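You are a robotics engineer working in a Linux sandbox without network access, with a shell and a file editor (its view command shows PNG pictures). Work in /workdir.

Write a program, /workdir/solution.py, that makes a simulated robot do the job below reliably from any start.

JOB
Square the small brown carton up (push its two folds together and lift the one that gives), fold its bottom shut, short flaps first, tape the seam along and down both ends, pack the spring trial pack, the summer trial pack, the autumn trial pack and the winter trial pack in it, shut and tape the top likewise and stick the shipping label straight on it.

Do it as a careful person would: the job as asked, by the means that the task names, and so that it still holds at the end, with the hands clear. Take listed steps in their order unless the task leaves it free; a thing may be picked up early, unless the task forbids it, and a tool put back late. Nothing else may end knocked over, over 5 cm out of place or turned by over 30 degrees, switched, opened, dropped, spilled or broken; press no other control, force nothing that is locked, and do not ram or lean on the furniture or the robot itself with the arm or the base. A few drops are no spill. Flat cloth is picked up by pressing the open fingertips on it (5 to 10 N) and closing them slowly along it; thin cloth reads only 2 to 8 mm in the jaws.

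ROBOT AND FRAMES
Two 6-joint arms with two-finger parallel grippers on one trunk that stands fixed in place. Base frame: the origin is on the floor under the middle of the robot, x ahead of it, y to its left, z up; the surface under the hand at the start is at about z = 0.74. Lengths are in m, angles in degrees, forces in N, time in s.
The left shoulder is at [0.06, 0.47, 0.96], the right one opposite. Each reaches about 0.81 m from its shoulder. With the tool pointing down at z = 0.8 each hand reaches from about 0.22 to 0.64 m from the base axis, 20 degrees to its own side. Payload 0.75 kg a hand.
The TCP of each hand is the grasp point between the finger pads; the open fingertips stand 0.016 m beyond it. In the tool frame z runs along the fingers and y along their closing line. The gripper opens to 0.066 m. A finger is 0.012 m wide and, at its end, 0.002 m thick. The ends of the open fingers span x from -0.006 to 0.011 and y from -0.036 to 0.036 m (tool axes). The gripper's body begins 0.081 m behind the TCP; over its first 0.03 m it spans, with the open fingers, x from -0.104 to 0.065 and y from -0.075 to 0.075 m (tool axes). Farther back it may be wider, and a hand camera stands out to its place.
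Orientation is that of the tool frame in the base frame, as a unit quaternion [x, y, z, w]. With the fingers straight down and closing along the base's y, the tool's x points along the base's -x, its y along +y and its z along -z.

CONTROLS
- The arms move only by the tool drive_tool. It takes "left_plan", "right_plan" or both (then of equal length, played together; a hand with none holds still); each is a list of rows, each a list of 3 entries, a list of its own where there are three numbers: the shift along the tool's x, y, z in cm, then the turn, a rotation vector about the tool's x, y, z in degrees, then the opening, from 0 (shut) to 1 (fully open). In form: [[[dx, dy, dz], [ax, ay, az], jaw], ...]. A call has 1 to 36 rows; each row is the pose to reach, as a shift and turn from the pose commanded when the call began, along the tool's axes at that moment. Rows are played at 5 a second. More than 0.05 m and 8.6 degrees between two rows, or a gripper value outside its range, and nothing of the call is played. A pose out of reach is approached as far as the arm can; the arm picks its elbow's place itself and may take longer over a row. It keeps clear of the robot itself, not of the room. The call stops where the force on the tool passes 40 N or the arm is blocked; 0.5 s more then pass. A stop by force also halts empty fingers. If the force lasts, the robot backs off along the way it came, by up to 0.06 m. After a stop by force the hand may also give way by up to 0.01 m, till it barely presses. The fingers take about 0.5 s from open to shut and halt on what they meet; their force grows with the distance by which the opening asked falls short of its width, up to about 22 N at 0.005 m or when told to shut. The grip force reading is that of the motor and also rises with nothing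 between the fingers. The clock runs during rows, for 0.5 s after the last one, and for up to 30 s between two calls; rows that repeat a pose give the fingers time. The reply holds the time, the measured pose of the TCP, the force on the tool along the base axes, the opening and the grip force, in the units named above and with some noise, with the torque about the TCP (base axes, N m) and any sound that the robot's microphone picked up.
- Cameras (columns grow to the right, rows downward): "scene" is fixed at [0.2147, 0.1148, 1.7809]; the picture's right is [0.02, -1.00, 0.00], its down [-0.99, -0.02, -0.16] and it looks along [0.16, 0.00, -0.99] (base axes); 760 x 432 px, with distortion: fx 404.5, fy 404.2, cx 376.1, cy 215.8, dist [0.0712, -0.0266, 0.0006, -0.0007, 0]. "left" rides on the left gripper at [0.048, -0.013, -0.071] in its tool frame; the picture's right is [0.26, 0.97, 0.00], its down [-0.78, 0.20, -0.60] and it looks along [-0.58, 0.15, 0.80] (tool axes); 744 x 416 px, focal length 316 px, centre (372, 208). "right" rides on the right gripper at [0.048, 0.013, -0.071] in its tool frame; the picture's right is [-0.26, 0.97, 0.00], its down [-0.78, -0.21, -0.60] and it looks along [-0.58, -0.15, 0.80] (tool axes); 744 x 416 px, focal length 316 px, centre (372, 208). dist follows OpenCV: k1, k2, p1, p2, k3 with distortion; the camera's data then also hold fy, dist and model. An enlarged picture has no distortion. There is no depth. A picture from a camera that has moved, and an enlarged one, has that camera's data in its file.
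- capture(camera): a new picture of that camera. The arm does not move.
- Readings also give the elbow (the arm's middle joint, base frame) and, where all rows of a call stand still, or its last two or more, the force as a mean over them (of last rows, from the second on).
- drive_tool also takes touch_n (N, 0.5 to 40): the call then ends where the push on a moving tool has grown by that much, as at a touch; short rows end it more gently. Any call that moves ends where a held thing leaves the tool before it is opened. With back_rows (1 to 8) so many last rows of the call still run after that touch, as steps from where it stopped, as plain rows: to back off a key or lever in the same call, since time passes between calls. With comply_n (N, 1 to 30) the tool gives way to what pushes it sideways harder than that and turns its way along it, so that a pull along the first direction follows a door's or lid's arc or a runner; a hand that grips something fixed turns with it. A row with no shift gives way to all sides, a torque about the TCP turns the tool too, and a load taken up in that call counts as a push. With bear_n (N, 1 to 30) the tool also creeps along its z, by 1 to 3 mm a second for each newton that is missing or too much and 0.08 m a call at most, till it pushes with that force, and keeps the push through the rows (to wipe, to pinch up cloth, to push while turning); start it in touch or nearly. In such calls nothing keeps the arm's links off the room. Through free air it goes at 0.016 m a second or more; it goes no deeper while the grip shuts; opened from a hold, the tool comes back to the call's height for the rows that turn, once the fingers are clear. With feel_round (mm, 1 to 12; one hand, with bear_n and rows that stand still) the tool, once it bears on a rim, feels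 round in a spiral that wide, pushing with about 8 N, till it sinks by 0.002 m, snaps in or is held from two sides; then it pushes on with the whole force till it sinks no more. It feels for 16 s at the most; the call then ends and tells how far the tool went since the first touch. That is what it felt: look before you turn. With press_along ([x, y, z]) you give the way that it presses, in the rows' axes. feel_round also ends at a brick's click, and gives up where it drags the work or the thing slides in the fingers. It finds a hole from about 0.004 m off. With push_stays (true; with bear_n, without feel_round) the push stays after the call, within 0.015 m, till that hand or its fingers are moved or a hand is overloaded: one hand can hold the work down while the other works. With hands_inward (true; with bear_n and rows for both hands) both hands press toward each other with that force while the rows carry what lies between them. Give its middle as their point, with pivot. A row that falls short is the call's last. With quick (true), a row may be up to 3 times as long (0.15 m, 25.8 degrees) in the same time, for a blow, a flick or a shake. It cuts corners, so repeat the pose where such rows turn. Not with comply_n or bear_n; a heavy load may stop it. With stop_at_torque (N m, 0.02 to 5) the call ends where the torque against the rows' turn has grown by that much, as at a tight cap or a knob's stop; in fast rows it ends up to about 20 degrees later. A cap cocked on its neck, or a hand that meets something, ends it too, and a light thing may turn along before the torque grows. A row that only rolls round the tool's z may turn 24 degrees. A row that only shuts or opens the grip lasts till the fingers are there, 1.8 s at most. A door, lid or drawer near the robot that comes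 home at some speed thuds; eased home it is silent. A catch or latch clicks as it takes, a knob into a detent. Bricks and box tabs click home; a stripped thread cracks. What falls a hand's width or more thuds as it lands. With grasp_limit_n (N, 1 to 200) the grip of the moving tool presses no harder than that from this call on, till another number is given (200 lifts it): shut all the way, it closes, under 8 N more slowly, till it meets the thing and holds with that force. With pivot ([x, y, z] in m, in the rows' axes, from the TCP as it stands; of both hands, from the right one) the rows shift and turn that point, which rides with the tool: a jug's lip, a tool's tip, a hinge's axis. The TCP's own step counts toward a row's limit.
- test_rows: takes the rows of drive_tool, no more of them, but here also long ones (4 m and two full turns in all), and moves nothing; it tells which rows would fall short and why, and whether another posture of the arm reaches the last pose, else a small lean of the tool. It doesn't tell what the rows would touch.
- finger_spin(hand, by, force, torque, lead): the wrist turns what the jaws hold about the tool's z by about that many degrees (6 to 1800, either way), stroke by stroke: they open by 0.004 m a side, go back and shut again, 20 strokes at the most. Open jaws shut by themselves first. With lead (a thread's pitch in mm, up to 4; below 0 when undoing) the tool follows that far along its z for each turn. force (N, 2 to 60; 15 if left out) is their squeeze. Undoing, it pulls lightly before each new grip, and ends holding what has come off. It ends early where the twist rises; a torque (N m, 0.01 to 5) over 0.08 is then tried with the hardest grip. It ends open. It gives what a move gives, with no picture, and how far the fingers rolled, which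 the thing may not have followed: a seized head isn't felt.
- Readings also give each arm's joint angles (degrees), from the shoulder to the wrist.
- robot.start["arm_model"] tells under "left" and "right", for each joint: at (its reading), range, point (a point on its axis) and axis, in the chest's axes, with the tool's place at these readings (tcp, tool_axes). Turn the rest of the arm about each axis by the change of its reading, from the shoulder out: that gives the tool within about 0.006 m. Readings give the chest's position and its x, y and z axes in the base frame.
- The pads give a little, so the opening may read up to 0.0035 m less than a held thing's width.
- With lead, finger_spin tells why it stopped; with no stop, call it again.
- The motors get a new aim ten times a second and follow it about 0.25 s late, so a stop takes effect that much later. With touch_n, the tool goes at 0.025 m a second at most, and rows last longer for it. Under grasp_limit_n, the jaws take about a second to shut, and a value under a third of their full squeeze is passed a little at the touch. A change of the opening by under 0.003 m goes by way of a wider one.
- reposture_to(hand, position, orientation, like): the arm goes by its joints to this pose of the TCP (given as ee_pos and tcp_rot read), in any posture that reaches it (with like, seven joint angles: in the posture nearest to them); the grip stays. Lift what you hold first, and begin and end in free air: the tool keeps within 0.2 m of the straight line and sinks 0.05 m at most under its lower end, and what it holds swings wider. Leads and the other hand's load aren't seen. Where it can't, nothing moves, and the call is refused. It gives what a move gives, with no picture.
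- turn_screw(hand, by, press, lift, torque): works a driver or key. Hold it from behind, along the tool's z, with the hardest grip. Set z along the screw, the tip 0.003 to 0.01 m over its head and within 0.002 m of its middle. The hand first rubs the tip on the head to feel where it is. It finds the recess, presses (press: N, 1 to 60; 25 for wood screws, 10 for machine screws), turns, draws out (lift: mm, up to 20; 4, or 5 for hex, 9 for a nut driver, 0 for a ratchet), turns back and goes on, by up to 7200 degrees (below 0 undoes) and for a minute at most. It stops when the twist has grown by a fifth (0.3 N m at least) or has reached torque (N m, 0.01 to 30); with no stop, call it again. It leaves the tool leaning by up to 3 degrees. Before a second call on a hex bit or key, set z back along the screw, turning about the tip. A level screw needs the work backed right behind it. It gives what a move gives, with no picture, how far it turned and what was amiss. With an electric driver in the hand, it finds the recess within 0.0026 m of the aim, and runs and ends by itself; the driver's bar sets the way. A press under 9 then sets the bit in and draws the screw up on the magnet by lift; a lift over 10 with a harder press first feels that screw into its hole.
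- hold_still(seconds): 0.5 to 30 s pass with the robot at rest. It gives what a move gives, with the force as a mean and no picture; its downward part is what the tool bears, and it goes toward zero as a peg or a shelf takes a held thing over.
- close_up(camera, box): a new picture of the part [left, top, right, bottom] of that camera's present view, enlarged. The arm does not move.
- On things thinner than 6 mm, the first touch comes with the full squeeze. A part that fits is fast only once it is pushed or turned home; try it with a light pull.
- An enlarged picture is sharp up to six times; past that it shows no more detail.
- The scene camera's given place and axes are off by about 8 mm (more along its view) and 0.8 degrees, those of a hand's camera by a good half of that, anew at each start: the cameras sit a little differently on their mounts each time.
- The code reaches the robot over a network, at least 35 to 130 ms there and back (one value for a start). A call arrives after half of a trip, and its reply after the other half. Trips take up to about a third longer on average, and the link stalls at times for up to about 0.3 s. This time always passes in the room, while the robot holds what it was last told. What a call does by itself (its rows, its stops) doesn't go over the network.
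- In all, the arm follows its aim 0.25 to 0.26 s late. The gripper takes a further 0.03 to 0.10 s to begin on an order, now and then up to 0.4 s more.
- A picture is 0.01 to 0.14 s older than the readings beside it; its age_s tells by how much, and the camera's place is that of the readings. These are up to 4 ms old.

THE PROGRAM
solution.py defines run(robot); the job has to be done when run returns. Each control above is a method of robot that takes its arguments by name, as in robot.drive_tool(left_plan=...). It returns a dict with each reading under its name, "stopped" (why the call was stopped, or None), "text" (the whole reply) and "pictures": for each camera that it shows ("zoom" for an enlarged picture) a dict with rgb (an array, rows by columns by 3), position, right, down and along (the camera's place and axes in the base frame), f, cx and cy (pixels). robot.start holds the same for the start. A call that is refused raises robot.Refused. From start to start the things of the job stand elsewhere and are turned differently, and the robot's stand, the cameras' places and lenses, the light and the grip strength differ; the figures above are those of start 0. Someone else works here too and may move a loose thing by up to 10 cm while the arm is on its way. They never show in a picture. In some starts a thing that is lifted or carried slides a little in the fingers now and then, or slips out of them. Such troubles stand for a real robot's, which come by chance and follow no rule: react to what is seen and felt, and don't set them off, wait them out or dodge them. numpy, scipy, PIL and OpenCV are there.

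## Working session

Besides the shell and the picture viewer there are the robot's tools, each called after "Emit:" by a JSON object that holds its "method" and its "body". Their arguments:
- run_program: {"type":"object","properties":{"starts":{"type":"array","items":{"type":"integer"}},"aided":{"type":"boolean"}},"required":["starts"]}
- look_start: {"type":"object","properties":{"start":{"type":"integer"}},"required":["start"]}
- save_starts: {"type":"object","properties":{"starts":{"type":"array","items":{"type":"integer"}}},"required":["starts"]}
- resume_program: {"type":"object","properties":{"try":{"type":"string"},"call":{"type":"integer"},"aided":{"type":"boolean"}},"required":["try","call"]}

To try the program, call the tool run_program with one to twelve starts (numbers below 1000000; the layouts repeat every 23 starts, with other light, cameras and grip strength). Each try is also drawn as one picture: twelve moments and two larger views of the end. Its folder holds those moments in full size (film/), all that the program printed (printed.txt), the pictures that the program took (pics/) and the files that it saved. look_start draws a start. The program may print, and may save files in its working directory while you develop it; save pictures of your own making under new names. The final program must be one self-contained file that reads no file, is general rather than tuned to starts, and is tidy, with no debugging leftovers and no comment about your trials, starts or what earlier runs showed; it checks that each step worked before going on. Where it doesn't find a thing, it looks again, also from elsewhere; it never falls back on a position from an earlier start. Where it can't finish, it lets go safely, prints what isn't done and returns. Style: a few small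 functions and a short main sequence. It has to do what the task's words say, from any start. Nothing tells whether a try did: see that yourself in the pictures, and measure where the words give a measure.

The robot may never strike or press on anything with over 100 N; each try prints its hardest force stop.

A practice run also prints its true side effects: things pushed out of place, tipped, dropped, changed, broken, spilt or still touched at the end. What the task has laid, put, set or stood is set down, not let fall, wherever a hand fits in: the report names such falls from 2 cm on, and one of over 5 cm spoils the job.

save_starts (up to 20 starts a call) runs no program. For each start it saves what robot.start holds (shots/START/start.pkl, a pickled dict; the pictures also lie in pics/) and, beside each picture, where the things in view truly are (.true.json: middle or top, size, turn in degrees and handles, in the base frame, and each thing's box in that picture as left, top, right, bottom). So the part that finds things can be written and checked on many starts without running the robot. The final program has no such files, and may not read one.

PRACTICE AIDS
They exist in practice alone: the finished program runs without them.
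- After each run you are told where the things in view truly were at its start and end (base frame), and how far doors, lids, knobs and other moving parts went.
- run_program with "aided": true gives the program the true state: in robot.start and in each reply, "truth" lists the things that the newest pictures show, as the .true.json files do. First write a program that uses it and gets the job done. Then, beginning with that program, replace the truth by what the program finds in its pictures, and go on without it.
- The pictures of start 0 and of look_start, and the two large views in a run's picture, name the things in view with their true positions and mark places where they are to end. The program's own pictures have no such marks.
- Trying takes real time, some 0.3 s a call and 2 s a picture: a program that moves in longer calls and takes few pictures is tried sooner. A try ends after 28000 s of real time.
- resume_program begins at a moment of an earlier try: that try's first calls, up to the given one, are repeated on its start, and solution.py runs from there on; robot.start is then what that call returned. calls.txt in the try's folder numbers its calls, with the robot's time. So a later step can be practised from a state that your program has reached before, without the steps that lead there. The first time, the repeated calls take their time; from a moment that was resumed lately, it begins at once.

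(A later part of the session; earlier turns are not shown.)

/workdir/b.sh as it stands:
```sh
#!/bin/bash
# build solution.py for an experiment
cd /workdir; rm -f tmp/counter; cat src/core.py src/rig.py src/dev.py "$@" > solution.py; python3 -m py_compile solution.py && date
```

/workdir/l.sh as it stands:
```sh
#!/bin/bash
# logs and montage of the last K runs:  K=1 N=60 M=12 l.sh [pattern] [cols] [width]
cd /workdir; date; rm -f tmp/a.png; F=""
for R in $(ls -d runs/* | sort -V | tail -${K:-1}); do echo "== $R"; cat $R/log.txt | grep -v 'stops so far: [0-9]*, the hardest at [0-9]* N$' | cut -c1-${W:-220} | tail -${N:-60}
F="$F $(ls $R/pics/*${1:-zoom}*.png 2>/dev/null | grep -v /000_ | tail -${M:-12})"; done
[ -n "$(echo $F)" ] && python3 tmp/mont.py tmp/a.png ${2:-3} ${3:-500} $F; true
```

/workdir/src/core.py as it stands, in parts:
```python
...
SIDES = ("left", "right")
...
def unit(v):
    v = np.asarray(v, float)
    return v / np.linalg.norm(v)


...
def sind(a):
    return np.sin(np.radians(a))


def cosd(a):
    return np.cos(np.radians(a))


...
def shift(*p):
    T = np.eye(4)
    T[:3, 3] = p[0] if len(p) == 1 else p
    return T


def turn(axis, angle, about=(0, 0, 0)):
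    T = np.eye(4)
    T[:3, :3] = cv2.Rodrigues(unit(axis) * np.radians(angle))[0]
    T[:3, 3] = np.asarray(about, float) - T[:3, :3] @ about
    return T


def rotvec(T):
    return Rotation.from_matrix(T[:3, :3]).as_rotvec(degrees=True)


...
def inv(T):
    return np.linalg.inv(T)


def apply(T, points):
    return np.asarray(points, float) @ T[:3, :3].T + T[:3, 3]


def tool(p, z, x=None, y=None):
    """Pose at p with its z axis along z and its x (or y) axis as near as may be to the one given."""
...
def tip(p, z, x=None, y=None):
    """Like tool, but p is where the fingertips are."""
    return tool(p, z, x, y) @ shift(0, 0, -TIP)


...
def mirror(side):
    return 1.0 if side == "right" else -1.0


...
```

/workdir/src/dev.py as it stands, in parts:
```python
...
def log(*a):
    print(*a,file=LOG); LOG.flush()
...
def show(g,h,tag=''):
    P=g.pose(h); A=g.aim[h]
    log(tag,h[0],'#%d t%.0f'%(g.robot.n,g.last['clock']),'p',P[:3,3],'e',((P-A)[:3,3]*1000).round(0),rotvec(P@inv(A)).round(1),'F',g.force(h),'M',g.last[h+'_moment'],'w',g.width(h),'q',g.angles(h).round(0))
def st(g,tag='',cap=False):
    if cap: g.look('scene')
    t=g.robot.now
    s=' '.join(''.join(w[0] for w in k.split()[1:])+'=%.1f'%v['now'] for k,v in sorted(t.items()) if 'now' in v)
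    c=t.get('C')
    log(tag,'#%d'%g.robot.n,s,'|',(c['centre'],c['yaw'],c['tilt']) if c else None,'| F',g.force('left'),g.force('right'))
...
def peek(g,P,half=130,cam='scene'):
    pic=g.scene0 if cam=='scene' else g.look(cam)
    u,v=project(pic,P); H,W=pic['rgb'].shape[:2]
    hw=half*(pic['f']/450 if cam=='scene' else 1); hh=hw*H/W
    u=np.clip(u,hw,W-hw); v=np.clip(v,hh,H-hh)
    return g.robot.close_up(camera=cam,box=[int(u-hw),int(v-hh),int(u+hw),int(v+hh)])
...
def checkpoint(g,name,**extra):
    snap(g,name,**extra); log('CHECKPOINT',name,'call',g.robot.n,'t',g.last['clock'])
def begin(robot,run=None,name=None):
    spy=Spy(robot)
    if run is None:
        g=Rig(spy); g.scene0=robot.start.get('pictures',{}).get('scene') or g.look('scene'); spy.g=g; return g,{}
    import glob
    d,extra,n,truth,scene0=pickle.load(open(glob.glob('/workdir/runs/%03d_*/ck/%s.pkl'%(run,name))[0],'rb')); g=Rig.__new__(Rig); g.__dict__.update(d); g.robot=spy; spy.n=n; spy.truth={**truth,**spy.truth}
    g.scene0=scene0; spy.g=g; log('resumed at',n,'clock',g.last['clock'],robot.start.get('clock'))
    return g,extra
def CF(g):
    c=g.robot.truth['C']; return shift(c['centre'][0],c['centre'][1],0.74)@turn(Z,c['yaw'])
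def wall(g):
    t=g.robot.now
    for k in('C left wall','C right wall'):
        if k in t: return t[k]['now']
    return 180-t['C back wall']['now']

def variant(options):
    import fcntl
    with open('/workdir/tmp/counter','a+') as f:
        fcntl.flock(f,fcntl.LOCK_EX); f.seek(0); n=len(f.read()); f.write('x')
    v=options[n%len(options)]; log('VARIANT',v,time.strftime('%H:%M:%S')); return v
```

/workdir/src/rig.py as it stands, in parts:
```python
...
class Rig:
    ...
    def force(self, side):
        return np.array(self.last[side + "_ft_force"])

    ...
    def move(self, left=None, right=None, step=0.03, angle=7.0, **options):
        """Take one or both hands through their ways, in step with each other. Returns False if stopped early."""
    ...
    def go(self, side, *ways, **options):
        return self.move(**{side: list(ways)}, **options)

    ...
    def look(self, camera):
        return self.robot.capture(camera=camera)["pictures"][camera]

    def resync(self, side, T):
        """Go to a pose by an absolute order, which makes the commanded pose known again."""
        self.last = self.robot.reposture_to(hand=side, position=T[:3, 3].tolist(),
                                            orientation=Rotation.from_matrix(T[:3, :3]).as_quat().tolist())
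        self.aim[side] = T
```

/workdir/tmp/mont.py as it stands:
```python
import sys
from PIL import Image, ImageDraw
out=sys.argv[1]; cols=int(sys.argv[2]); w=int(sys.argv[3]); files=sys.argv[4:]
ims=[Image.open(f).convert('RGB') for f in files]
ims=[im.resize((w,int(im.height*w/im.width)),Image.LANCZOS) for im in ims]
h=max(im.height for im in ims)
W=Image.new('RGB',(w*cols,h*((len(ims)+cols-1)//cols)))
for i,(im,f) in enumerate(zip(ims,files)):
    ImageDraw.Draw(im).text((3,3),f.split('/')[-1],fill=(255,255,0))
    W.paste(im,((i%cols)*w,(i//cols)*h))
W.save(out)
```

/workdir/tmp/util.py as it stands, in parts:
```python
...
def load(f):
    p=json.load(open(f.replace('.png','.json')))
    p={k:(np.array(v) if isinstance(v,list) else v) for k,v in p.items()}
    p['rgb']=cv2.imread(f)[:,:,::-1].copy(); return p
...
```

View /workdir/tmp/a.png

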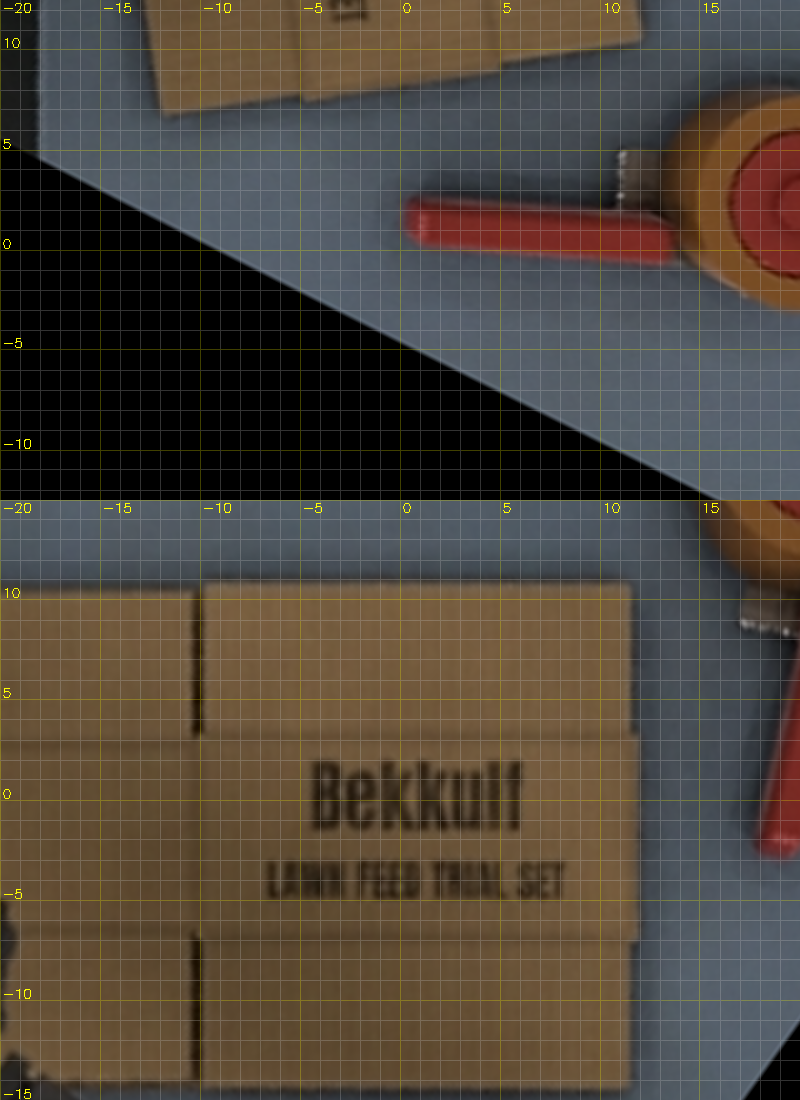

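```bash
cd /workdir; python3 - <<'E'
s=open('/workdir/src/dev.py').read()
a=s.index('def CF(g)'); b=s.index('def wall(g)')
s=s[:a]+'''def CF(g):
    t=g.robot.truth
    if 'C' in g.robot.now or 'C inside' not in g.robot.now:
        c=t['C']; return shift(c['centre'][0],c['centre'][1],0.74)@turn(Z,c['yaw'])
    c=t['C inside']; return shift(c['top'][0],c['top'][1],0.74)@turn(Z,c['yaw'])@shift(0,0.045,0)
def touch(g,h,d=(0,0,-0.05),n=6):
    return not g.go(h,shift(d)@g.aim[h],step=0.004,touch_n=n)
def watch(side,P,frm,d=0.25):
    """pose from which the hand's camera looks at P from the direction frm"""
    s=mirror(side); al=unit([-0.58,-0.15*s,0.80]); dn=unit([-0.78,-0.21*s,-0.60])
    cam=tool([0.048,0.013*s,-0.071],al,y=dn); frm=unit(frm)
    return tool(np.array(P)+d*frm,-frm,y=Z)@inv(cam)
'''+s[b:]
open('/workdir/src/dev.py','w').write(s)
E
cat > tmp/e1.py <<'E'
def sweep(g):
    for L,R in ((('o',30),('x',50,0)),(('o',30),('y',10,0)),(('o',30),('y',35,0.007)),(('o',30),('x',42,0)),(('o',30),('x',57,0)),(('c',40),('x',50,0))):
        g.look('scene'); C=CF(g); log('---',L,R)
        def PL(a,z):
            t=L[1]; T=C@tip([a,0,z],[sind(t),0,-cosd(t)],y=[-1,0,0])
            return T@shift(0,-0.033,0) if L[0]=='o' else T
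        def PR(a,z):
            t=R[1]; return C@tip([a,0,z],[-sind(t),0,-cosd(t)],**({'x':[1,0,0]} if R[0]=='x' else {'y':[-1,0,0]}))
        g.move([(PL(-0.13,0.10),1.0 if L[0]=='o' else 0.0),PL(-0.13,0.03)],[(PR(0.28,0.10),0.0),PR(0.28,0.03)])
        z={}
        for h,P in zip(SIDES,(PL,PR)):
            touch(g,h); z[h]=g.aim[h][2,3]-P(0,0)[2,3]
        zl,zr=z['left']+0.002,z['right']+0.002+R[2]; log(round(zl,4),round(zr,4))
        g.move(PL(-0.11+0.022,zl+0.002),PR(0.26-0.034,zr+0.002),step=0.008); st(g,'push')
        for dz in (0.015,0.03,0.045):
            g.move(None,PR(0.26-0.034,zr+dz),step=0.005); log(dz,wall(g),g.robot.now.get('C',{}).get('tilt'),g.force('left'),g.force('right'))
            if wall(g)>8: break
        peek(g,apply(C,[0.05,0,0.05]),170)
        g.move([PL(-0.13,zl+0.005),PL(-0.13,0.1)],[PR(0.28,zr+0.01),PR(0.28,0.1)],step=0.015); log('released',wall(g))
        if g.last['text'].count('stops so far'):
            for h in SIDES: g.resync(h,g.aim[h])
ROLLER=np.array([0.106,-0.060,0])
def gun_at(p,travel,phi):
    travel=unit(travel); down=-Z
    G=np.eye(4); G[:3,0]=cosd(phi)*down+sind(phi)*travel; G[:3,1]=sind(phi)*down-cosd(phi)*travel; G[:3,2]=np.cross(travel,down)
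    G[:3,3]=np.array(p)-G[:3,:3]@ROLLER; return G
def gun(g):
    for x,y,z0 in ((0.14,-0.1,0.9),(0.18,-0.1,0.9),(0.20,-0.1,0.9),(0.22,-0.1,0.9)):
        D=inv(g.aim['right'])@tip([x+0.0,y,z0],-Z,x=-X); rows=[[(100*(D@shift(0,0,k*0.01))[:3,3]).tolist(),rotvec(D).tolist(),1.0] for k in range(16)]
        log(x,g.robot.test_rows(right_plan=rows)['text'][:200])
    C=CF(g); G=shift(0.637,-0.425,0.769)@turn(Z,-4); b=30
    H=tool([-0.085,-0.024,0],[sind(b),0,-cosd(b)],x=[-1,0,0])
    g.move(watch('left',[0.5,-0.3,0.85],[-0.1,1,0.5],0.42),shift(0,0,0.12)@G@H); g.look('right')
    g.go('right',shift(0,0,0.002)@G@H,step=0.015); g.look('right'); g.go('right',0.0,None,None); show(g,'right','gripped'); g.look('right')
    checkpoint(g,'gripped')
    g.go('right',shift(0,0,0.10)@G@H,None,None,step=0.01); show(g,'right','lifted'); g.look('right'); g.look('left')
    p=apply(C,[0.23,0,0.08]); tr=-C[:3,0]
    g.go('right',shift(0,0,0.2)@G@H,gun_at(p,tr,0)@H,None,None,step=0.015,angle=4); show(g,'right','upright'); g.look('right'); g.look('left')
    g.go('right',gun_at(p,tr,-50)@H,None,None,step=0.015,angle=4); show(g,'right','-50'); g.look('right'); g.look('left')
    checkpoint(g,'up',C=C,H=H)
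def run(robot):
    g,_=begin(robot)
    (gun if CF(g)[0,3]>0.397 else sweep)(g)
E
./b.sh tmp/e1.py
```

```text
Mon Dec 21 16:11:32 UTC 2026
```

Emit:
{"method": "run_program", "body": {"starts": [8,11], "aided": true}}

```text
start 8: the program ran to its end; ended at 29 s after 20 calls; force stops 0; side effects: tc gun is still touched; picture: runs/018_start8/film.png
truly, at the start (base frame, m): spring trial pack middle [0.454, 0.326, 0.76], turned 140.0 degrees; small brown carton inside top [0.362, -0.111, 0.818], turned -81.0 degrees; summer trial pack middle [0.339, 0.374, 0.76], turned -25.0 degrees; autumn trial pack middle [0.433, 0.16, 0.76], turned 52.0 degrees; winter trial pack middle [0.583, 0.166, 0.76], turned 120.0 degrees; shipping label middle [0.575, 0.329, 0.815], turned -117.0 degrees; small brown carton left bottom flap middle [0.316, -0.083, 0.748], turned to 0.0 degrees (shut 90.0, open 0.0); label feeder middle [0.599, 0.317, 0.777], turned -117.0 degrees; small brown carton front bottom flap middle [0.318, -0.118, 0.742], turned to 0.0 degrees (shut 90.0, open 0.0); small brown carton left wall middle [0.4, -0.069, 0.748], turned to 2.0 degrees (shut 90.0, open 0.0); small brown carton left top flap middle [0.484, -0.055, 0.748], turned to 0.0 degrees (shut 90.0, open 0.0); small brown carton back bottom flap middle [0.342, -0.266, 0.751], turned to 0.0 degrees (shut 90.0, open 0.0); small brown carton front top flap middle [0.493, -0.089, 0.742], turned to 0.0 degrees (shut 90.0, open 0.0); small brown carton back wall middle [0.43, -0.252, 0.751], turned to 178.0 degrees (shut 90.0, open 0.0); small brown carton back top flap middle [0.518, -0.237, 0.751], turned to 0.0 degrees (shut 90.0, open 0.0)
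truly, at the end (base frame, m): spring trial pack middle [0.454, 0.326, 0.76], turned 140.0 degrees; small brown carton inside top [0.362, -0.111, 0.818], turned -81.0 degrees; summer trial pack middle [0.339, 0.374, 0.76], turned -25.0 degrees; autumn trial pack middle [0.433, 0.16, 0.76], turned 52.0 degrees; shipping label middle [0.575, 0.329, 0.815], turned -117.0 degrees; red tape gun middle [0.44, -0.249, 0.943], turned -61.0 degrees; small brown carton back wall middle [0.43, -0.252, 0.751], turned to 178.0 degrees (shut 90.0, open 0.0); small brown carton back bottom flap middle [0.342, -0.266, 0.751], turned to 0.0 degrees (shut 90.0, open 0.0); small brown carton back top flap middle [0.518, -0.237, 0.751], turned to 0.0 degrees (shut 90.0, open 0.0); small brown carton left top flap middle [0.484, -0.055, 0.748], turned to 0.0 degrees (shut 90.0, open 0.0); small brown carton left wall middle [0.4, -0.069, 0.748], turned to 2.0 degrees (shut 90.0, open 0.0); small brown carton front bottom flap middle [0.318, -0.118, 0.742], turned to 0.0 degrees (shut 90.0, open 0.0); small brown carton front top flap middle [0.493, -0.089, 0.742], turned to 0.0 degrees (shut 90.0, open 0.0); small brown carton left bottom flap middle [0.316, -0.083, 0.748], turned to 0.0 degrees (shut 90.0, open 0.0); leaflet middle [0.788, -0.028, 0.873], turned -96.0 degrees; label feeder middle [0.599, 0.317, 0.777], turned -117.0 degrees
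truly, parts that move: small brown carton left bottom flap turns from 90 (shut) to 0 (open) degrees: 0 at the start, 0 to 0 on the way, 0 at the end; small brown carton front bottom flap turns from 90 (shut) to 0 (open) degrees: 0 at the start, 0 to 0 on the way, 0 at the end; small brown carton left wall turns from 90 (shut) to 0 (open) degrees: 2 at the start, 2 to 2 on the way, 2 at the end; small brown carton left top flap turns from 90 (shut) to 0 (open) degrees: 0 at the start, 0 to 0 on the way, 0 at the end; small brown carton back bottom flap turns from 90 (shut) to 0 (open) degrees: 0 at the start, 0 to 0 on the way, 0 at the end; small brown carton front top flap turns from 90 (shut) to 0 (open) degrees: 0 at the start, 0 to 0 on the way, 0 at the end; small brown carton back wall turns from 90 (shut) to 0 (open) degrees: 178 at the start, 178 to 178 on the way, 178 at the end; small brown carton back top flap turns from 90 (shut) to 0 (open) degrees: 0 at the start, 0 to 0 on the way, 0 at the end

start 11: the program ran to its end; ended at 97 s after 59 calls; force stops 0; side effects: none; picture: runs/018_start11/film.png
truly, at the start (base frame, m): small brown carton middle [0.387, -0.12, 0.742], turned -88.0 degrees; spring trial pack middle [0.31, 0.357, 0.76], turned -109.0 degrees; small brown carton inside top [0.343, -0.122, 0.818], turned -88.0 degrees; summer trial pack middle [0.29, 0.193, 0.76], turned 73.0 degrees; autumn trial pack middle [0.442, 0.344, 0.76], turned 149.0 degrees; winter trial pack middle [0.438, 0.142, 0.76], turned 128.0 degrees; shipping label middle [0.575, 0.172, 0.815], turned -97.0 degrees; small brown carton left wall middle [0.386, -0.085, 0.748], turned to 2.0 degrees (shut 90.0, open 0.0); small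 brown carton left bottom flap middle [0.301, -0.088, 0.748], turned to 0.0 degrees (shut 90.0, open 0.0); small brown carton front bottom flap middle [0.298, -0.123, 0.742], turned to 0.0 degrees (shut 90.0, open 0.0); small brown carton left top flap middle [0.471, -0.083, 0.748], turned to 0.0 degrees (shut 90.0, open 0.0); small brown carton front top flap middle [0.476, -0.118, 0.742], turned to 0.0 degrees (shut 90.0, open 0.0); small brown carton back wall middle [0.392, -0.27, 0.751], turned to 178.0 degrees (shut 90.0, open 0.0); small brown carton back bottom flap middle [0.303, -0.273, 0.751], turned to 0.0 degrees (shut 90.0, open 0.0); small brown carton back top flap middle [0.48, -0.267, 0.751], turned to 0.0 degrees (shut 90.0, open 0.0); label feeder middle [0.601, 0.168, 0.777], turned -97.0 degrees
truly, at the end (base frame, m): small brown carton middle [0.396, -0.124, 0.742], turned -89.0 degrees; spring trial pack middle [0.31, 0.357, 0.76], turned -109.0 degrees; small brown carton inside top [0.351, -0.125, 0.818], turned -89.0 degrees; summer trial pack middle [0.29, 0.193, 0.76], turned 73.0 degrees; autumn trial pack middle [0.442, 0.344, 0.76], turned 149.0 degrees; winter trial pack middle [0.438, 0.142, 0.76], turned 128.0 degrees; shipping label middle [0.575, 0.172, 0.815], turned -97.0 degrees; small brown carton left wall middle [0.395, -0.089, 0.748], turned to 2.0 degrees (shut 90.0, open 0.0); red tape gun middle [0.424, -0.514, 0.769], turned 14.0 degrees; small brown carton left bottom flap middle [0.31, -0.091, 0.748], turned to 0.0 degrees (shut 90.0, open 0.0); small brown carton left top flap middle [0.48, -0.088, 0.748], turned to 0.0 degrees (shut 90.0, open 0.0); small brown carton back wall middle [0.398, -0.274, 0.751],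 turned to 178.0 degrees (shut 90.0, open 0.0); small brown carton right top flap middle [0.483, -0.308, 0.744], turned to 0.0 degrees (shut 90.0, open 0.0); small brown carton back bottom flap middle [0.309, -0.276, 0.751], turned to 0.0 degrees (shut 90.0, open 0.0); small brown carton front bottom flap middle [0.307, -0.126, 0.742], turned to 0.1 degrees (shut 90.0, open 0.0); small brown carton front top flap middle [0.484, -0.123, 0.742], turned to 0.0 degrees (shut 90.0, open 0.0)
truly, parts that move: small brown carton left wall turns from 90 (shut) to 0 (open) degrees: 2 at the start, 2 to 11.1 on the way, 2 at the end; small brown carton left bottom flap turns from 90 (shut) to 0 (open) degrees: 0 at the start, 0 to 0 on the way, 0 at the end; small brown carton front bottom flap turns from 90 (shut) to 0 (open) degrees: 0 at the start, 0 to 0.1 on the way, 0.1 at the end; small brown carton left top flap turns from 90 (shut) to 0 (open) degrees: 0 at the start, 0 to 0 on the way, 0 at the end; small brown carton front top flap turns from 90 (shut) to 0 (open) degrees: 0 at the start, 0 to 0 on the way, 0 at the end; small brown carton back wall turns from 90 (shut) to 0 (open) degrees: 178 at the start, 168.9 to 178 on the way, 178 at the end; small brown carton back bottom flap turns from 90 (shut) to 0 (open) degrees: 0 at the start, 0 to 0 on the way, 0 at the end; small brown carton back top flap turns from 90 (shut) to 0 (open) degrees: 0 at the start, 0 to 0.1 on the way, 0.1 at the end
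```

```bash
cd /workdir; K=2 ./l.sh "" 3 520
```

```text
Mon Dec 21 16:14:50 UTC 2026
== runs/018_start8
  #1 test_rows:  | right hand would fall short: row 9, 10, 11, 12, 13, 14, 15, 16 (row 9: the arm would meet the robot's body; short by 0.012 m and 0.0 degrees; no clear posture reaches the last pose from here)
0.14 right hand would fall short: row 9, 10, 11, 12, 13, 14, 15, 16 (row 9: the arm would meet the robot's body; short by 0.012 m and 0.0 degrees; no clear posture reaches the last pose from here)
  #2 test_rows:  | right hand would fall short: row 9, 10, 11, 12, 13, 14, 15, 16 (row 9: the arm would meet the robot's body; short by 0.011 m and 0.0 degrees; no clear posture reaches the last pose from here)
0.18 right hand would fall short: row 9, 10, 11, 12, 13, 14, 15, 16 (row 9: the arm would meet the robot's body; short by 0.011 m and 0.0 degrees; no clear posture reaches the last pose from here)
  #3 test_rows:  | right hand would fall short: row 15, 16 (row 15: the arm would meet the robot's body; short by 0.011 m and 0.0 degrees; no clear posture reaches the last pose from here; it does with the tool turned b
0.2 right hand would fall short: row 15, 16 (row 15: the arm would meet the robot's body; short by 0.011 m and 0.0 degrees; no clear posture reaches the last pose from here; it does with the tool turned b
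  #4 test_rows:  | every row is in reach
0.22 every row is in reach
gripped r #9 t9 p [ 0.5511 -0.4396  0.7718] e [1. 3. 1.] [ 1.2 -0.1 -0.1] F [-0.2 -0.7  4.2] M [-0.13, -0.24, -0.01] w 0.0217 q [  5.  32. 110. -24.   8.  32.]
CHECKPOINT gripped call 10 t 8.7
lifted r #11 t12 p [ 0.5389 -0.4409  0.8441] e [-12.   2. -25.] [0.7 3.6 0.1] F [-0.6  0.9 -8.4] M [-0.09, 0.21, 0.03] w 0.0213 q [  5.  21. 109.  -9.  24.  16.]
upright r #15 t25 p [ 0.448  -0.3665  1.0019] e [-0.  0. -9.] [ 1.   1.3 -0.3] F [ 5.4  0.9 -3.9] M [0.16, 0.18, 0.09] w 0.0213 q [ 19. -15. 138. -95.   8. -79.]
-50 r #18 t28 p [ 0.4204 -0.2134  0.9665] e [-3. -4. -4.] [ 2.1  0.8 -0.8] F [-1.8 -4.2 -3.6] M [0.3, 0.15, 0.1] w 0.0213 q [  60.   14.  118.  -84.   66. -104.]
CHECKPOINT up call 20 t 28.4
== runs/018_start11
--- ('o', 30) ('x', 50, 0)
0.0022 0.032
push #5 bbf=0.0 btf=0.0 bw=178.0 fbf=0.0 ftf=0.0 lbf=0.0 ltf=0.0 lw=2.0 | ([0.389, -0.134, 0.742], -89.0, 0) | F [-3.9  5.1  2. ] [ 2.6 -0.8 -3.5]
0.015 2.0 0 [-3.7  3.7  1.3] [ 3.6 -0.5 -3.2]
0.03 2.0 0 [-3.7  5.2  1.7] [ 2.9  0.3 -3.5]
0.045 2.0 0 [-3.7  4.5  1.9] [ 3.4  0.  -4.1]
released 2.0
--- ('o', 30) ('y', 10, 0)
0.0022 0.0022
push #15 bbf=0.0 btf=0.0 bw=177.7 fbf=0.0 ftf=0.0 lbf=0.0 ltf=0.0 lw=2.3 | ([0.408, -0.127, 0.742], -92.0, 0) | F [-9.1 25.2  7.9] [ -1.5 -21.    0.8]
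0.015 5.5 0 [-8.3 24.4  8.9] [ -0.2 -19.1  -2.9]
0.03 11.1 0 [-8.  23.8  7.3] [  0.6 -17.8  -0.8]
released 2.0
--- ('o', 30) ('y', 35, 0.007)
0.0022 0.0352
push #24 bbf=0.0 btf=0.1 bw=178.0 fbf=0.1 ftf=0.0 lbf=0.0 ltf=0.0 lw=2.0 | ([0.399, -0.139, 0.742], -90.0, 0) | F [-4.5  5.7  1.6] [ 3.3 -1.2 -3. ]
0.015 2.0 0 [-3.4  4.6  0.4] [ 3.4  0.  -4. ]
0.03 2.0 0 [-3.7  3.7  2.4] [ 3.3  0.3 -3.4]
0.045 2.0 0 [-3.6  3.4  1.5] [ 1.6  0.2 -3.5]
released 2.0
--- ('o', 30) ('x', 42, 0)
0.0022 0.0272
push #34 bbf=0.0 btf=0.1 bw=178.0 fbf=0.1 ftf=0.0 lbf=0.0 ltf=0.0 lw=2.0 | ([0.398, -0.141, 0.742], -90.0, 0) | F [-4.9  6.4  2.6] [ 3.1 -0.3 -2.6]
0.015 2.0 0 [-3.6  6.4  2.3] [ 2.5  0.8 -2.7]
0.03 2.0 0 [-4.1  5.7  2. ] [ 3.4  1.2 -3.6]
0.045 2.0 0 [-3.1  5.8  1. ] [ 2.8  1.1 -3.7]
released 2.0
--- ('o', 30) ('x', 57, 0)
0.0022 0.032
push #44 bbf=0.0 btf=0.1 bw=178.0 fbf=0.1 ftf=0.0 lbf=0.0 ltf=0.0 lw=2.0 | ([0.398, -0.143, 0.742], -90.0, 0) | F [-4.8  5.7  1. ] [ 2.8 -1.4 -3.9]
0.015 2.0 0 [-4.7  6.1  1.6] [ 2.3 -0.3 -3.9]
0.03 2.0 0 [-4.4  4.7  2.2] [ 3.4 -0.5 -4.5]
0.045 2.0 0 [-4.2  4.4  2.1] [ 3.3  0.1 -3.2]
released 2.0
--- ('c', 40) ('x', 50, 0)
0.0128 0.032
push #54 bbf=0.0 btf=0.1 bw=178.0 fbf=0.1 ftf=0.0 lbf=0.0 ltf=0.0 lw=2.0 | ([0.396, -0.131, 0.742], -89.0, 0) | F [-4.8  4.6  2.3] [ 2.2 -1.1 -2.9]
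0.015 2.0 0 [-4.1  4.   2.2] [ 2.6  0.6 -3.3]
0.03 2.0 0 [-3.3  3.8  1.6] [ 2.2  0.3 -3.8]
0.045 2.0 0 [-3.6  3.   1.6] [ 2.9 -0.7 -3.5]
released 2.0
```

```bash
cd /workdir; ls runs/018_start8/pics | grep png | tr '\n' ' '; python3 tmp/mont.py tmp/a.png 3 600 $(ls runs/018_start8/pics/*.png | grep -v /000_)
```

```text
000_left.png 000_right.png 000_scene.png 006_right.png 009_right.png 011_right.png 013_right.png 014_left.png 019_right.png 020_left.png 022_right.png 023_left.png 
```

View /workdir/tmp/a.png

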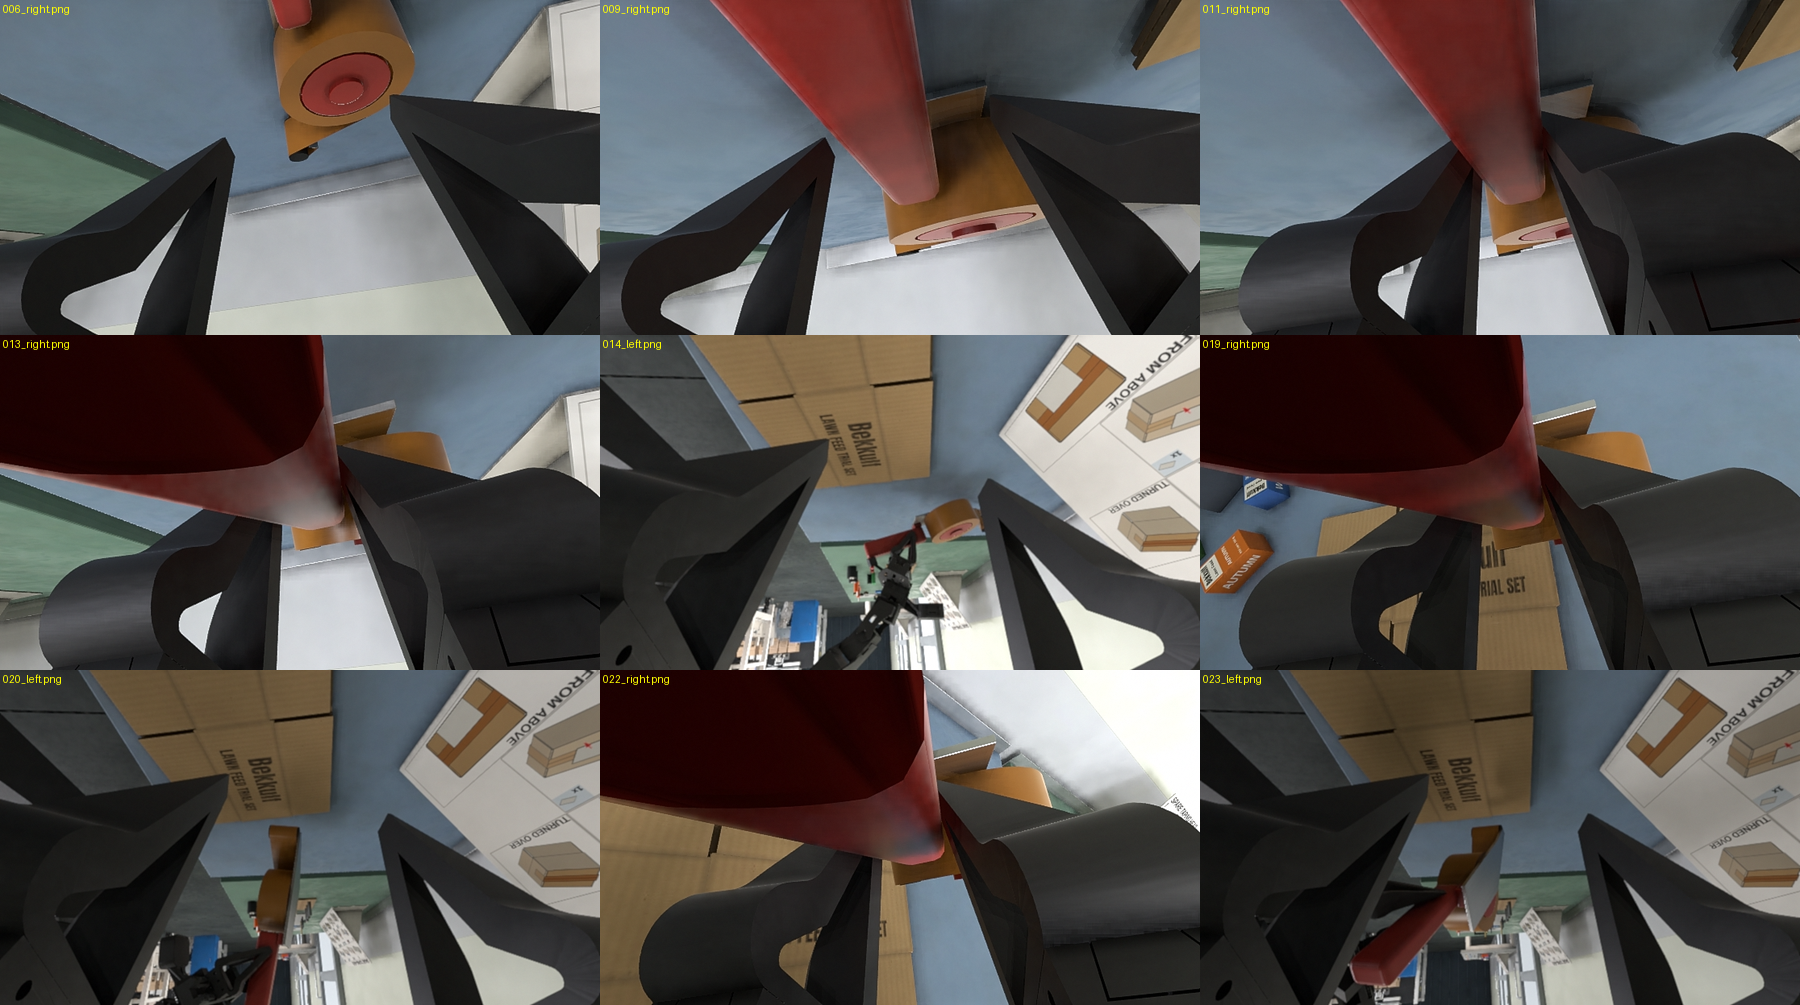

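```bash
cd /workdir; cat >> src/dev.py <<'E'
ROLLER=np.array([0.106,-0.060,0])
def gun_at(p,travel,phi):
    travel=unit(travel); down=-Z
    G=np.eye(4); G[:3,0]=cosd(phi)*down+sind(phi)*travel; G[:3,1]=sind(phi)*down-cosd(phi)*travel; G[:3,2]=np.cross(travel,down)
    G[:3,3]=np.array(p)-G[:3,:3]@ROLLER; return G
E
cat > tmp/mont.py <<'E'
import sys,cv2,numpy as np,os,json
out,cols,w=sys.argv[1],int(sys.argv[2]),int(sys.argv[3]); ims=[]
for f in sys.argv[4:]:
    im=cv2.imread(f)
    try:
        j=json.load(open(f[:-4]+'.json'))
        if j['down'][2]>0.3: im=im[::-1,::-1]
    except Exception: pass
    h=int(w*0.565); s=min(w/im.shape[1],h/im.shape[0]); im=cv2.resize(im,None,fx=s,fy=s,interpolation=cv2.INTER_AREA)
    if im.mean()<80: im=(255*(im/255.)**0.7).astype(np.uint8)
    c=np.zeros((h,w,3),np.uint8); c[:im.shape[0],:im.shape[1]]=im[:h,:w]
    p=f.split('/'); cv2.putText(c,(p[1].split('_')[-1]+' ' if p[0]=='runs' else '')+p[-1][:-4],(2,12),0,0.45,(0,255,255),1); ims.append(c)
while len(ims)%cols: ims.append(np.zeros_like(ims[0]))
cv2.imwrite(out,np.vstack([np.hstack(ims[k:k+cols]) for k in range(0,len(ims),cols)]))
E
cat > tmp/e1.py <<'E'
def run(robot):
    g,e=begin(robot,18,'up'); C=e['C']; b=44
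    H=tool([-0.085,-0.024,0],[sind(b),0,-cosd(b)],x=[-1,0,0]); tr=-C[:3,0]
    P=lambda u,z,phi: gun_at(apply(C,[u,0,z]),tr,phi)@H
    def see(tag):
        show(g,'right',tag); g.robot.close_up(camera='left',box=[180,60,560,272]); log(g.robot.now.get('red tape gun'),g.robot.now.get('C',{}).get('centre'),[k for k in g.robot.now if 'C' not in k])
    g.move(watch('left',apply(C,[0.15,0,0.05]),[-0.75,0.9,0.4],0.3),P(0.24,0.07,-25),step=0.015,angle=4); see('above')
    touch(g,'right',(0,0,-0.08),4); see('touch'); z=(inv(C)@g.aim['right']@inv(H)@shift(ROLLER))[2,3]; log('z',z)
    g.go('right',P(0.24,z-0.006,-25),P(0.17,z-0.006,-25),step=0.006); see('drag1')
    g.go('right',P(0.10,z-0.006,-25),step=0.006); see('drag2')
    checkpoint(g,'laid',C=C,z=z,H=H)
    g.go('right',P(0.10,z-0.006,20),step=0.006,angle=4); see('20')
    g.go('right',P(0.10,z-0.003,40),step=0.006,angle=4); see('40')
    g.go('right',P(0.10,z+0.002,55),step=0.006,angle=4); see('55')
    g.go('right',P(0.08,z+0.02,55),step=0.006,angle=4); see('pull')
    g.go('right',P(0.06,z+0.06,30),step=0.006,angle=4); see('away')
E
./b.sh tmp/e1.py
```

```text
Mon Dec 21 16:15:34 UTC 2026
```

Emit:
{"method": "resume_program", "body": {"try": "018_start8", "call": 20, "aided": true}}

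```text
start 8: the program ran to its end; ended at 50 s after 18 calls; force stops 0; side effects: tc gun is still touched; picture: runs/019_start8/film.png
truly, at the start (base frame, m): spring trial pack middle [0.454, 0.326, 0.76], turned 140.0 degrees; small brown carton inside top [0.362, -0.111, 0.818], turned -81.0 degrees; summer trial pack middle [0.339, 0.374, 0.76], turned -25.0 degrees; autumn trial pack middle [0.433, 0.16, 0.76], turned 52.0 degrees; winter trial pack middle [0.583, 0.166, 0.76], turned 120.0 degrees; shipping label middle [0.575, 0.329, 0.815], turned -117.0 degrees; small brown carton left bottom flap middle [0.316, -0.083, 0.748], turned to 0.0 degrees (shut 90.0, open 0.0); label feeder middle [0.599, 0.317, 0.777], turned -117.0 degrees; small brown carton front bottom flap middle [0.318, -0.118, 0.742], turned to 0.0 degrees (shut 90.0, open 0.0); small brown carton left wall middle [0.4, -0.069, 0.748], turned to 2.0 degrees (shut 90.0, open 0.0); small brown carton left top flap middle [0.484, -0.055, 0.748], turned to 0.0 degrees (shut 90.0, open 0.0); small brown carton back bottom flap middle [0.342, -0.266, 0.751], turned to 0.0 degrees (shut 90.0, open 0.0); small brown carton front top flap middle [0.493, -0.089, 0.742], turned to 0.0 degrees (shut 90.0, open 0.0); small brown carton back wall middle [0.43, -0.252, 0.751], turned to 178.0 degrees (shut 90.0, open 0.0); small brown carton back top flap middle [0.518, -0.237, 0.751], turned to 0.0 degrees (shut 90.0, open 0.0)
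truly, at the end (base frame, m): small brown carton middle [0.406, -0.104, 0.742], turned -81.0 degrees; spring trial pack middle [0.454, 0.326, 0.76], turned 140.0 degrees; small brown carton inside top [0.362, -0.111, 0.818], turned -81.0 degrees; summer trial pack middle [0.339, 0.374, 0.76], turned -25.0 degrees; autumn trial pack middle [0.433, 0.16, 0.76], turned 52.0 degrees; winter trial pack middle [0.583, 0.166, 0.76], turned 120.0 degrees; shipping label middle [0.575, 0.329, 0.815], turned -117.0 degrees; red tape gun middle [0.422, -0.279, 0.866], turned 106.0 degrees; small brown carton left bottom flap middle [0.316, -0.083, 0.748], turned to 0.0 degrees (shut 90.0, open 0.0); small brown carton front bottom flap middle [0.318, -0.118, 0.742], turned to 0.0 degrees (shut 90.0, open 0.0); small brown carton left wall middle [0.4, -0.069, 0.748], turned to 2.0 degrees (shut 90.0, open 0.0); small brown carton back wall middle [0.43, -0.252, 0.751], turned to 178.0 degrees (shut 90.0, open 0.0); small brown carton back bottom flap middle [0.342, -0.266, 0.751], turned to 0.0 degrees (shut 90.0, open 0.0); small brown carton back top flap middle [0.518, -0.237, 0.751], turned to 0.0 degrees (shut 90.0, open 0.0); small brown carton left top flap middle [0.484, -0.055, 0.748], turned to 0.0 degrees (shut 90.0, open 0.0); small brown carton front top flap middle [0.493, -0.089, 0.742], turned to 0.0 degrees (shut 90.0, open 0.0)
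truly, parts that move: small brown carton left bottom flap turns from 90 (shut) to 0 (open) degrees: 0 at the start, 0 to 0 on the way, 0 at the end; small brown carton front bottom flap turns from 90 (shut) to 0 (open) degrees: 0 at the start, 0 to 0 on the way, 0 at the end; small brown carton left wall turns from 90 (shut) to 0 (open) degrees: 2 at the start, 2 to 2 on the way, 2 at the end; small brown carton left top flap turns from 90 (shut) to 0 (open) degrees: 0 at the start, 0 to 0 on the way, 0 at the end; small brown carton back bottom flap turns from 90 (shut) to 0 (open) degrees: 0 at the start, 0 to 0 on the way, 0 at the end; small brown carton front top flap turns from 90 (shut) to 0 (open) degrees: 0 at the start, 0 to 0 on the way, 0 at the end; small brown carton back wall turns from 90 (shut) to 0 (open) degrees: 178 at the start, 178 to 178 on the way, 178 at the end; small brown carton back top flap turns from 90 (shut) to 0 (open) degrees: 0 at the start, 0 to 0 on the way, 0 at the end
```

```bash
cd /workdir; W=300 ./l.sh zoom 3 600
```

```text
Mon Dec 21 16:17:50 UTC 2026
== runs/019_start8
resumed at 20 clock 28.4 28.5
above r #21 t32 p [ 0.4336 -0.292   0.9869] e [ -3.   2. -11.] [ 0.5  1.4 -0.8] F [ 2.1  2.1 -5.5] M [0.09, 0.04, -0.05] w 0.022 q [  44.   -2.  121.  -60.   48. -118.]
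{'name': 'red tape gun', 'centre': [0.441, -0.319, 0.946], 'size': [0.307, 0.125, 0.058], 'yaw': -80.0, 'tilt': 89, 'foot_top_z': [0.78, 1.112], 'handles': [[0.431, -0.265, 1.024]]} [0.406, -0.104, 0.742] ['spring trial pack', 'summer trial pack', 'autumn trial pack', 'winter trial pack', 'shipping 
touch r #23 t36 p [ 0.4351 -0.2922  0.9521] e [-1.  1. -0.] [ 0.5  0.3 -0.1] F [ 1.5 -0.3  0.7] M [-0.03, -0.26, 0.14] w 0.022 q [  43.    2.  125.  -69.   44. -107.]
{'name': 'red tape gun', 'centre': [0.442, -0.318, 0.91], 'size': [0.307, 0.125, 0.058], 'yaw': -78.0, 'tilt': 90, 'foot_top_z': [0.744, 1.076], 'handles': [[0.431, -0.265, 0.988]]} [0.406, -0.104, 0.746] ['spring trial pack', 'summer trial pack', 'autumn trial pack', 'winter trial pack', 'shipping 
z 0.024000000000000063
drag1 r #25 t39 p [ 0.4274 -0.2293  0.9521] e [ 2. -5.  6.] [-0.8 -0.3  0.7] F [-2.2 -5.1  3.7] M [-0.4, -0.03, 0.09] w 0.0214 q [  52.    9.  116.  -65.   51. -107.]
{'name': 'red tape gun', 'centre': [0.435, -0.256, 0.911], 'size': [0.307, 0.125, 0.058], 'yaw': -77.0, 'tilt': 90, 'foot_top_z': [0.746, 1.077], 'handles': [[0.422, -0.2, 0.987]]} [0.406, -0.104, 0.746] ['spring trial pack', 'summer trial pack', 'autumn trial pack', 'winter trial pack', 'shipping l
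  #27 drive_tool:  | right hand out of reach, approached as far as the arm can: row 6 (row 6: the arm would meet the other arm; short by 0.009 m and 0.0 degrees)
drag2 r #27 t41 p [ 0.4233 -0.2034  0.9529] e [0. 0. 0.] [ 0.  0. -0.] F [-2.  -5.1  4.1] M [-0.38, -0.14, 0.1] w 0.0217 q [  55.   12.  112.  -64.   54. -107.]
{'name': 'red tape gun', 'centre': [0.431, -0.231, 0.912], 'size': [0.307, 0.125, 0.058], 'yaw': -77.0, 'tilt': 90, 'foot_top_z': [0.747, 1.078], 'handles': [[0.418, -0.175, 0.988]]} [0.406, -0.104, 0.746] ['spring trial pack', 'summer trial pack', 'autumn trial pack', 'winter trial pack', 'shipping
CHECKPOINT laid call 28 t 41.1
  LIMIT right -58.9 [ 0.4376 -0.3007  0.9252] [  22.   -3.  136. -234.    5.   77.]
  #29 drive_tool:  | right hand out of reach, approached as far as the arm can: row 17 (row 17: the arm can't take that pose from this posture; short by 0.003 m and 2.0 degrees)
20 r #29 t46 p [ 0.4344 -0.2822  0.9253] e [0. 0. 0.] [ 0. -0. -0.] F [3.8 2.7 2.7] M [0.91, 0.07, -0.03] w 0.0235 q [  28.   -2.  135. -133.    4.  -18.]
{'name': 'red tape gun', 'centre': [0.424, -0.27, 0.869], 'size': [0.307, 0.125, 0.058], 'yaw': 106.0, 'tilt': 87, 'foot_top_z': [0.703, 1.036], 'handles': [[0.433, -0.295, 0.961]]} [0.406, -0.104, 0.742] ['spring trial pack', 'summer trial pack', 'autumn trial pack', 'winter trial pack', 'shipping 
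  LIMIT right -66.4 [ 0.4456 -0.3512  0.8842] [   2.    9.  141. -241.   37.   82.]
  #31 drive_tool:  | right hand out of reach, approached as far as the arm can: row 2 (row 2: joint 4 at its end (1 is at the shoulder); short by 0.006 m and 1.0 degrees)
40 r #31 t47 p [ 0.4341 -0.2843  0.924 ] e [0. 0. 0.] [-0. -0.  0.] F [2.2 2.1 4.1] M [0.91, 0.21, -0.01] w 0.0235 q [  27.   -2.  136. -174.    5.   24.]
{'name': 'red tape gun', 'centre': [0.424, -0.276, 0.867], 'size': [0.307, 0.125, 0.058], 'yaw': 106.0, 'tilt': 87, 'foot_top_z': [0.701, 1.033], 'handles': [[0.433, -0.303, 0.957]]} [0.406, -0.104, 0.742] ['spring trial pack', 'summer trial pack', 'autumn trial pack', 'winter trial pack', 'shipping
  LIMIT right -70.0 [ 0.4498 -0.3777  0.8461] [  -9.   24.  138. -245.   58.   81.]
  #33 drive_tool:  | right hand out of reach, approached as far as the arm can: row 1 (row 1: joint 4 at its end (1 is at the shoulder); short by 0.005 m and 1.0 degrees)
55 r #33 t48 p [ 0.4336 -0.2868  0.9226] e [0. 0. 0.] [ 0. -0. -0.] F [2.1 0.4 3.5] M [0.86, 0.27, 0.12] w 0.0237 q [  26.   -2.  137. -172.    6.   22.]
{'name': 'red tape gun', 'centre': [0.423, -0.277, 0.866], 'size': [0.307, 0.125, 0.058], 'yaw': 105.0, 'tilt': 87, 'foot_top_z': [0.699, 1.032], 'handles': [[0.433, -0.305, 0.956]]} [0.406, -0.104, 0.742] ['spring trial pack', 'summer trial pack', 'autumn trial pack', 'winter trial pack', 'shipping
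  LIMIT right -67.4 [ 0.4467 -0.3579  0.8641] [  -5.   19.  140. -242.   55.   84.]
  #35 drive_tool:  | right hand out of reach, approached as far as the arm can: row 1 (row 1: joint 4 at its end (1 is at the shoulder); short by 0.005 m and 2.0 degrees)
pull r #35 t48 p [ 0.4338 -0.2864  0.9233] e [0. 0. 0.] [-0.  0. -0.] F [1.  1.5 4.3] M [0.85, 0.29, 0.05] w 0.0237 q [  26.   -2.  137. -175.    6.   25.]
{'name': 'red tape gun', 'centre': [0.424, -0.277, 0.866], 'size': [0.307, 0.125, 0.058], 'yaw': 105.0, 'tilt': 87, 'foot_top_z': [0.7, 1.032], 'handles': [[0.433, -0.305, 0.956]]} [0.406, -0.104, 0.742] ['spring trial pack', 'summer trial pack', 'autumn trial pack', 'winter trial pack', 'shipping l
  LIMIT right -107.0 [ 0.4356 -0.2883  0.9714] [  20.   -8.  134. -282.   12.  132.]
  #37 drive_tool:  | right hand out of reach, approached as far as the arm can: row 2 (row 2: joint 4 at its end (1 is at the shoulder); short by 0.006 m and 1.0 degrees)
away r #37 t50 p [ 0.4327 -0.2879  0.9231] e [0. 0. 0.] [-0.  0.  0.] F [2.  1.4 0.8] M [0.69, -0.11, -0.07] w 0.0237 q [  26.   -2.  137. -174.    5.   24.]
{'name': 'red tape gun', 'centre': [0.422, -0.279, 0.866], 'size': [0.307, 0.125, 0.058], 'yaw': 106.0, 'tilt': 86, 'foot_top_z': [0.7, 1.032], 'handles': [[0.432, -0.307, 0.956]]} [0.406, -0.104, 0.742] ['spring trial pack', 'summer trial pack', 'autumn trial pack', 'winter trial pack', 'shipping l
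```

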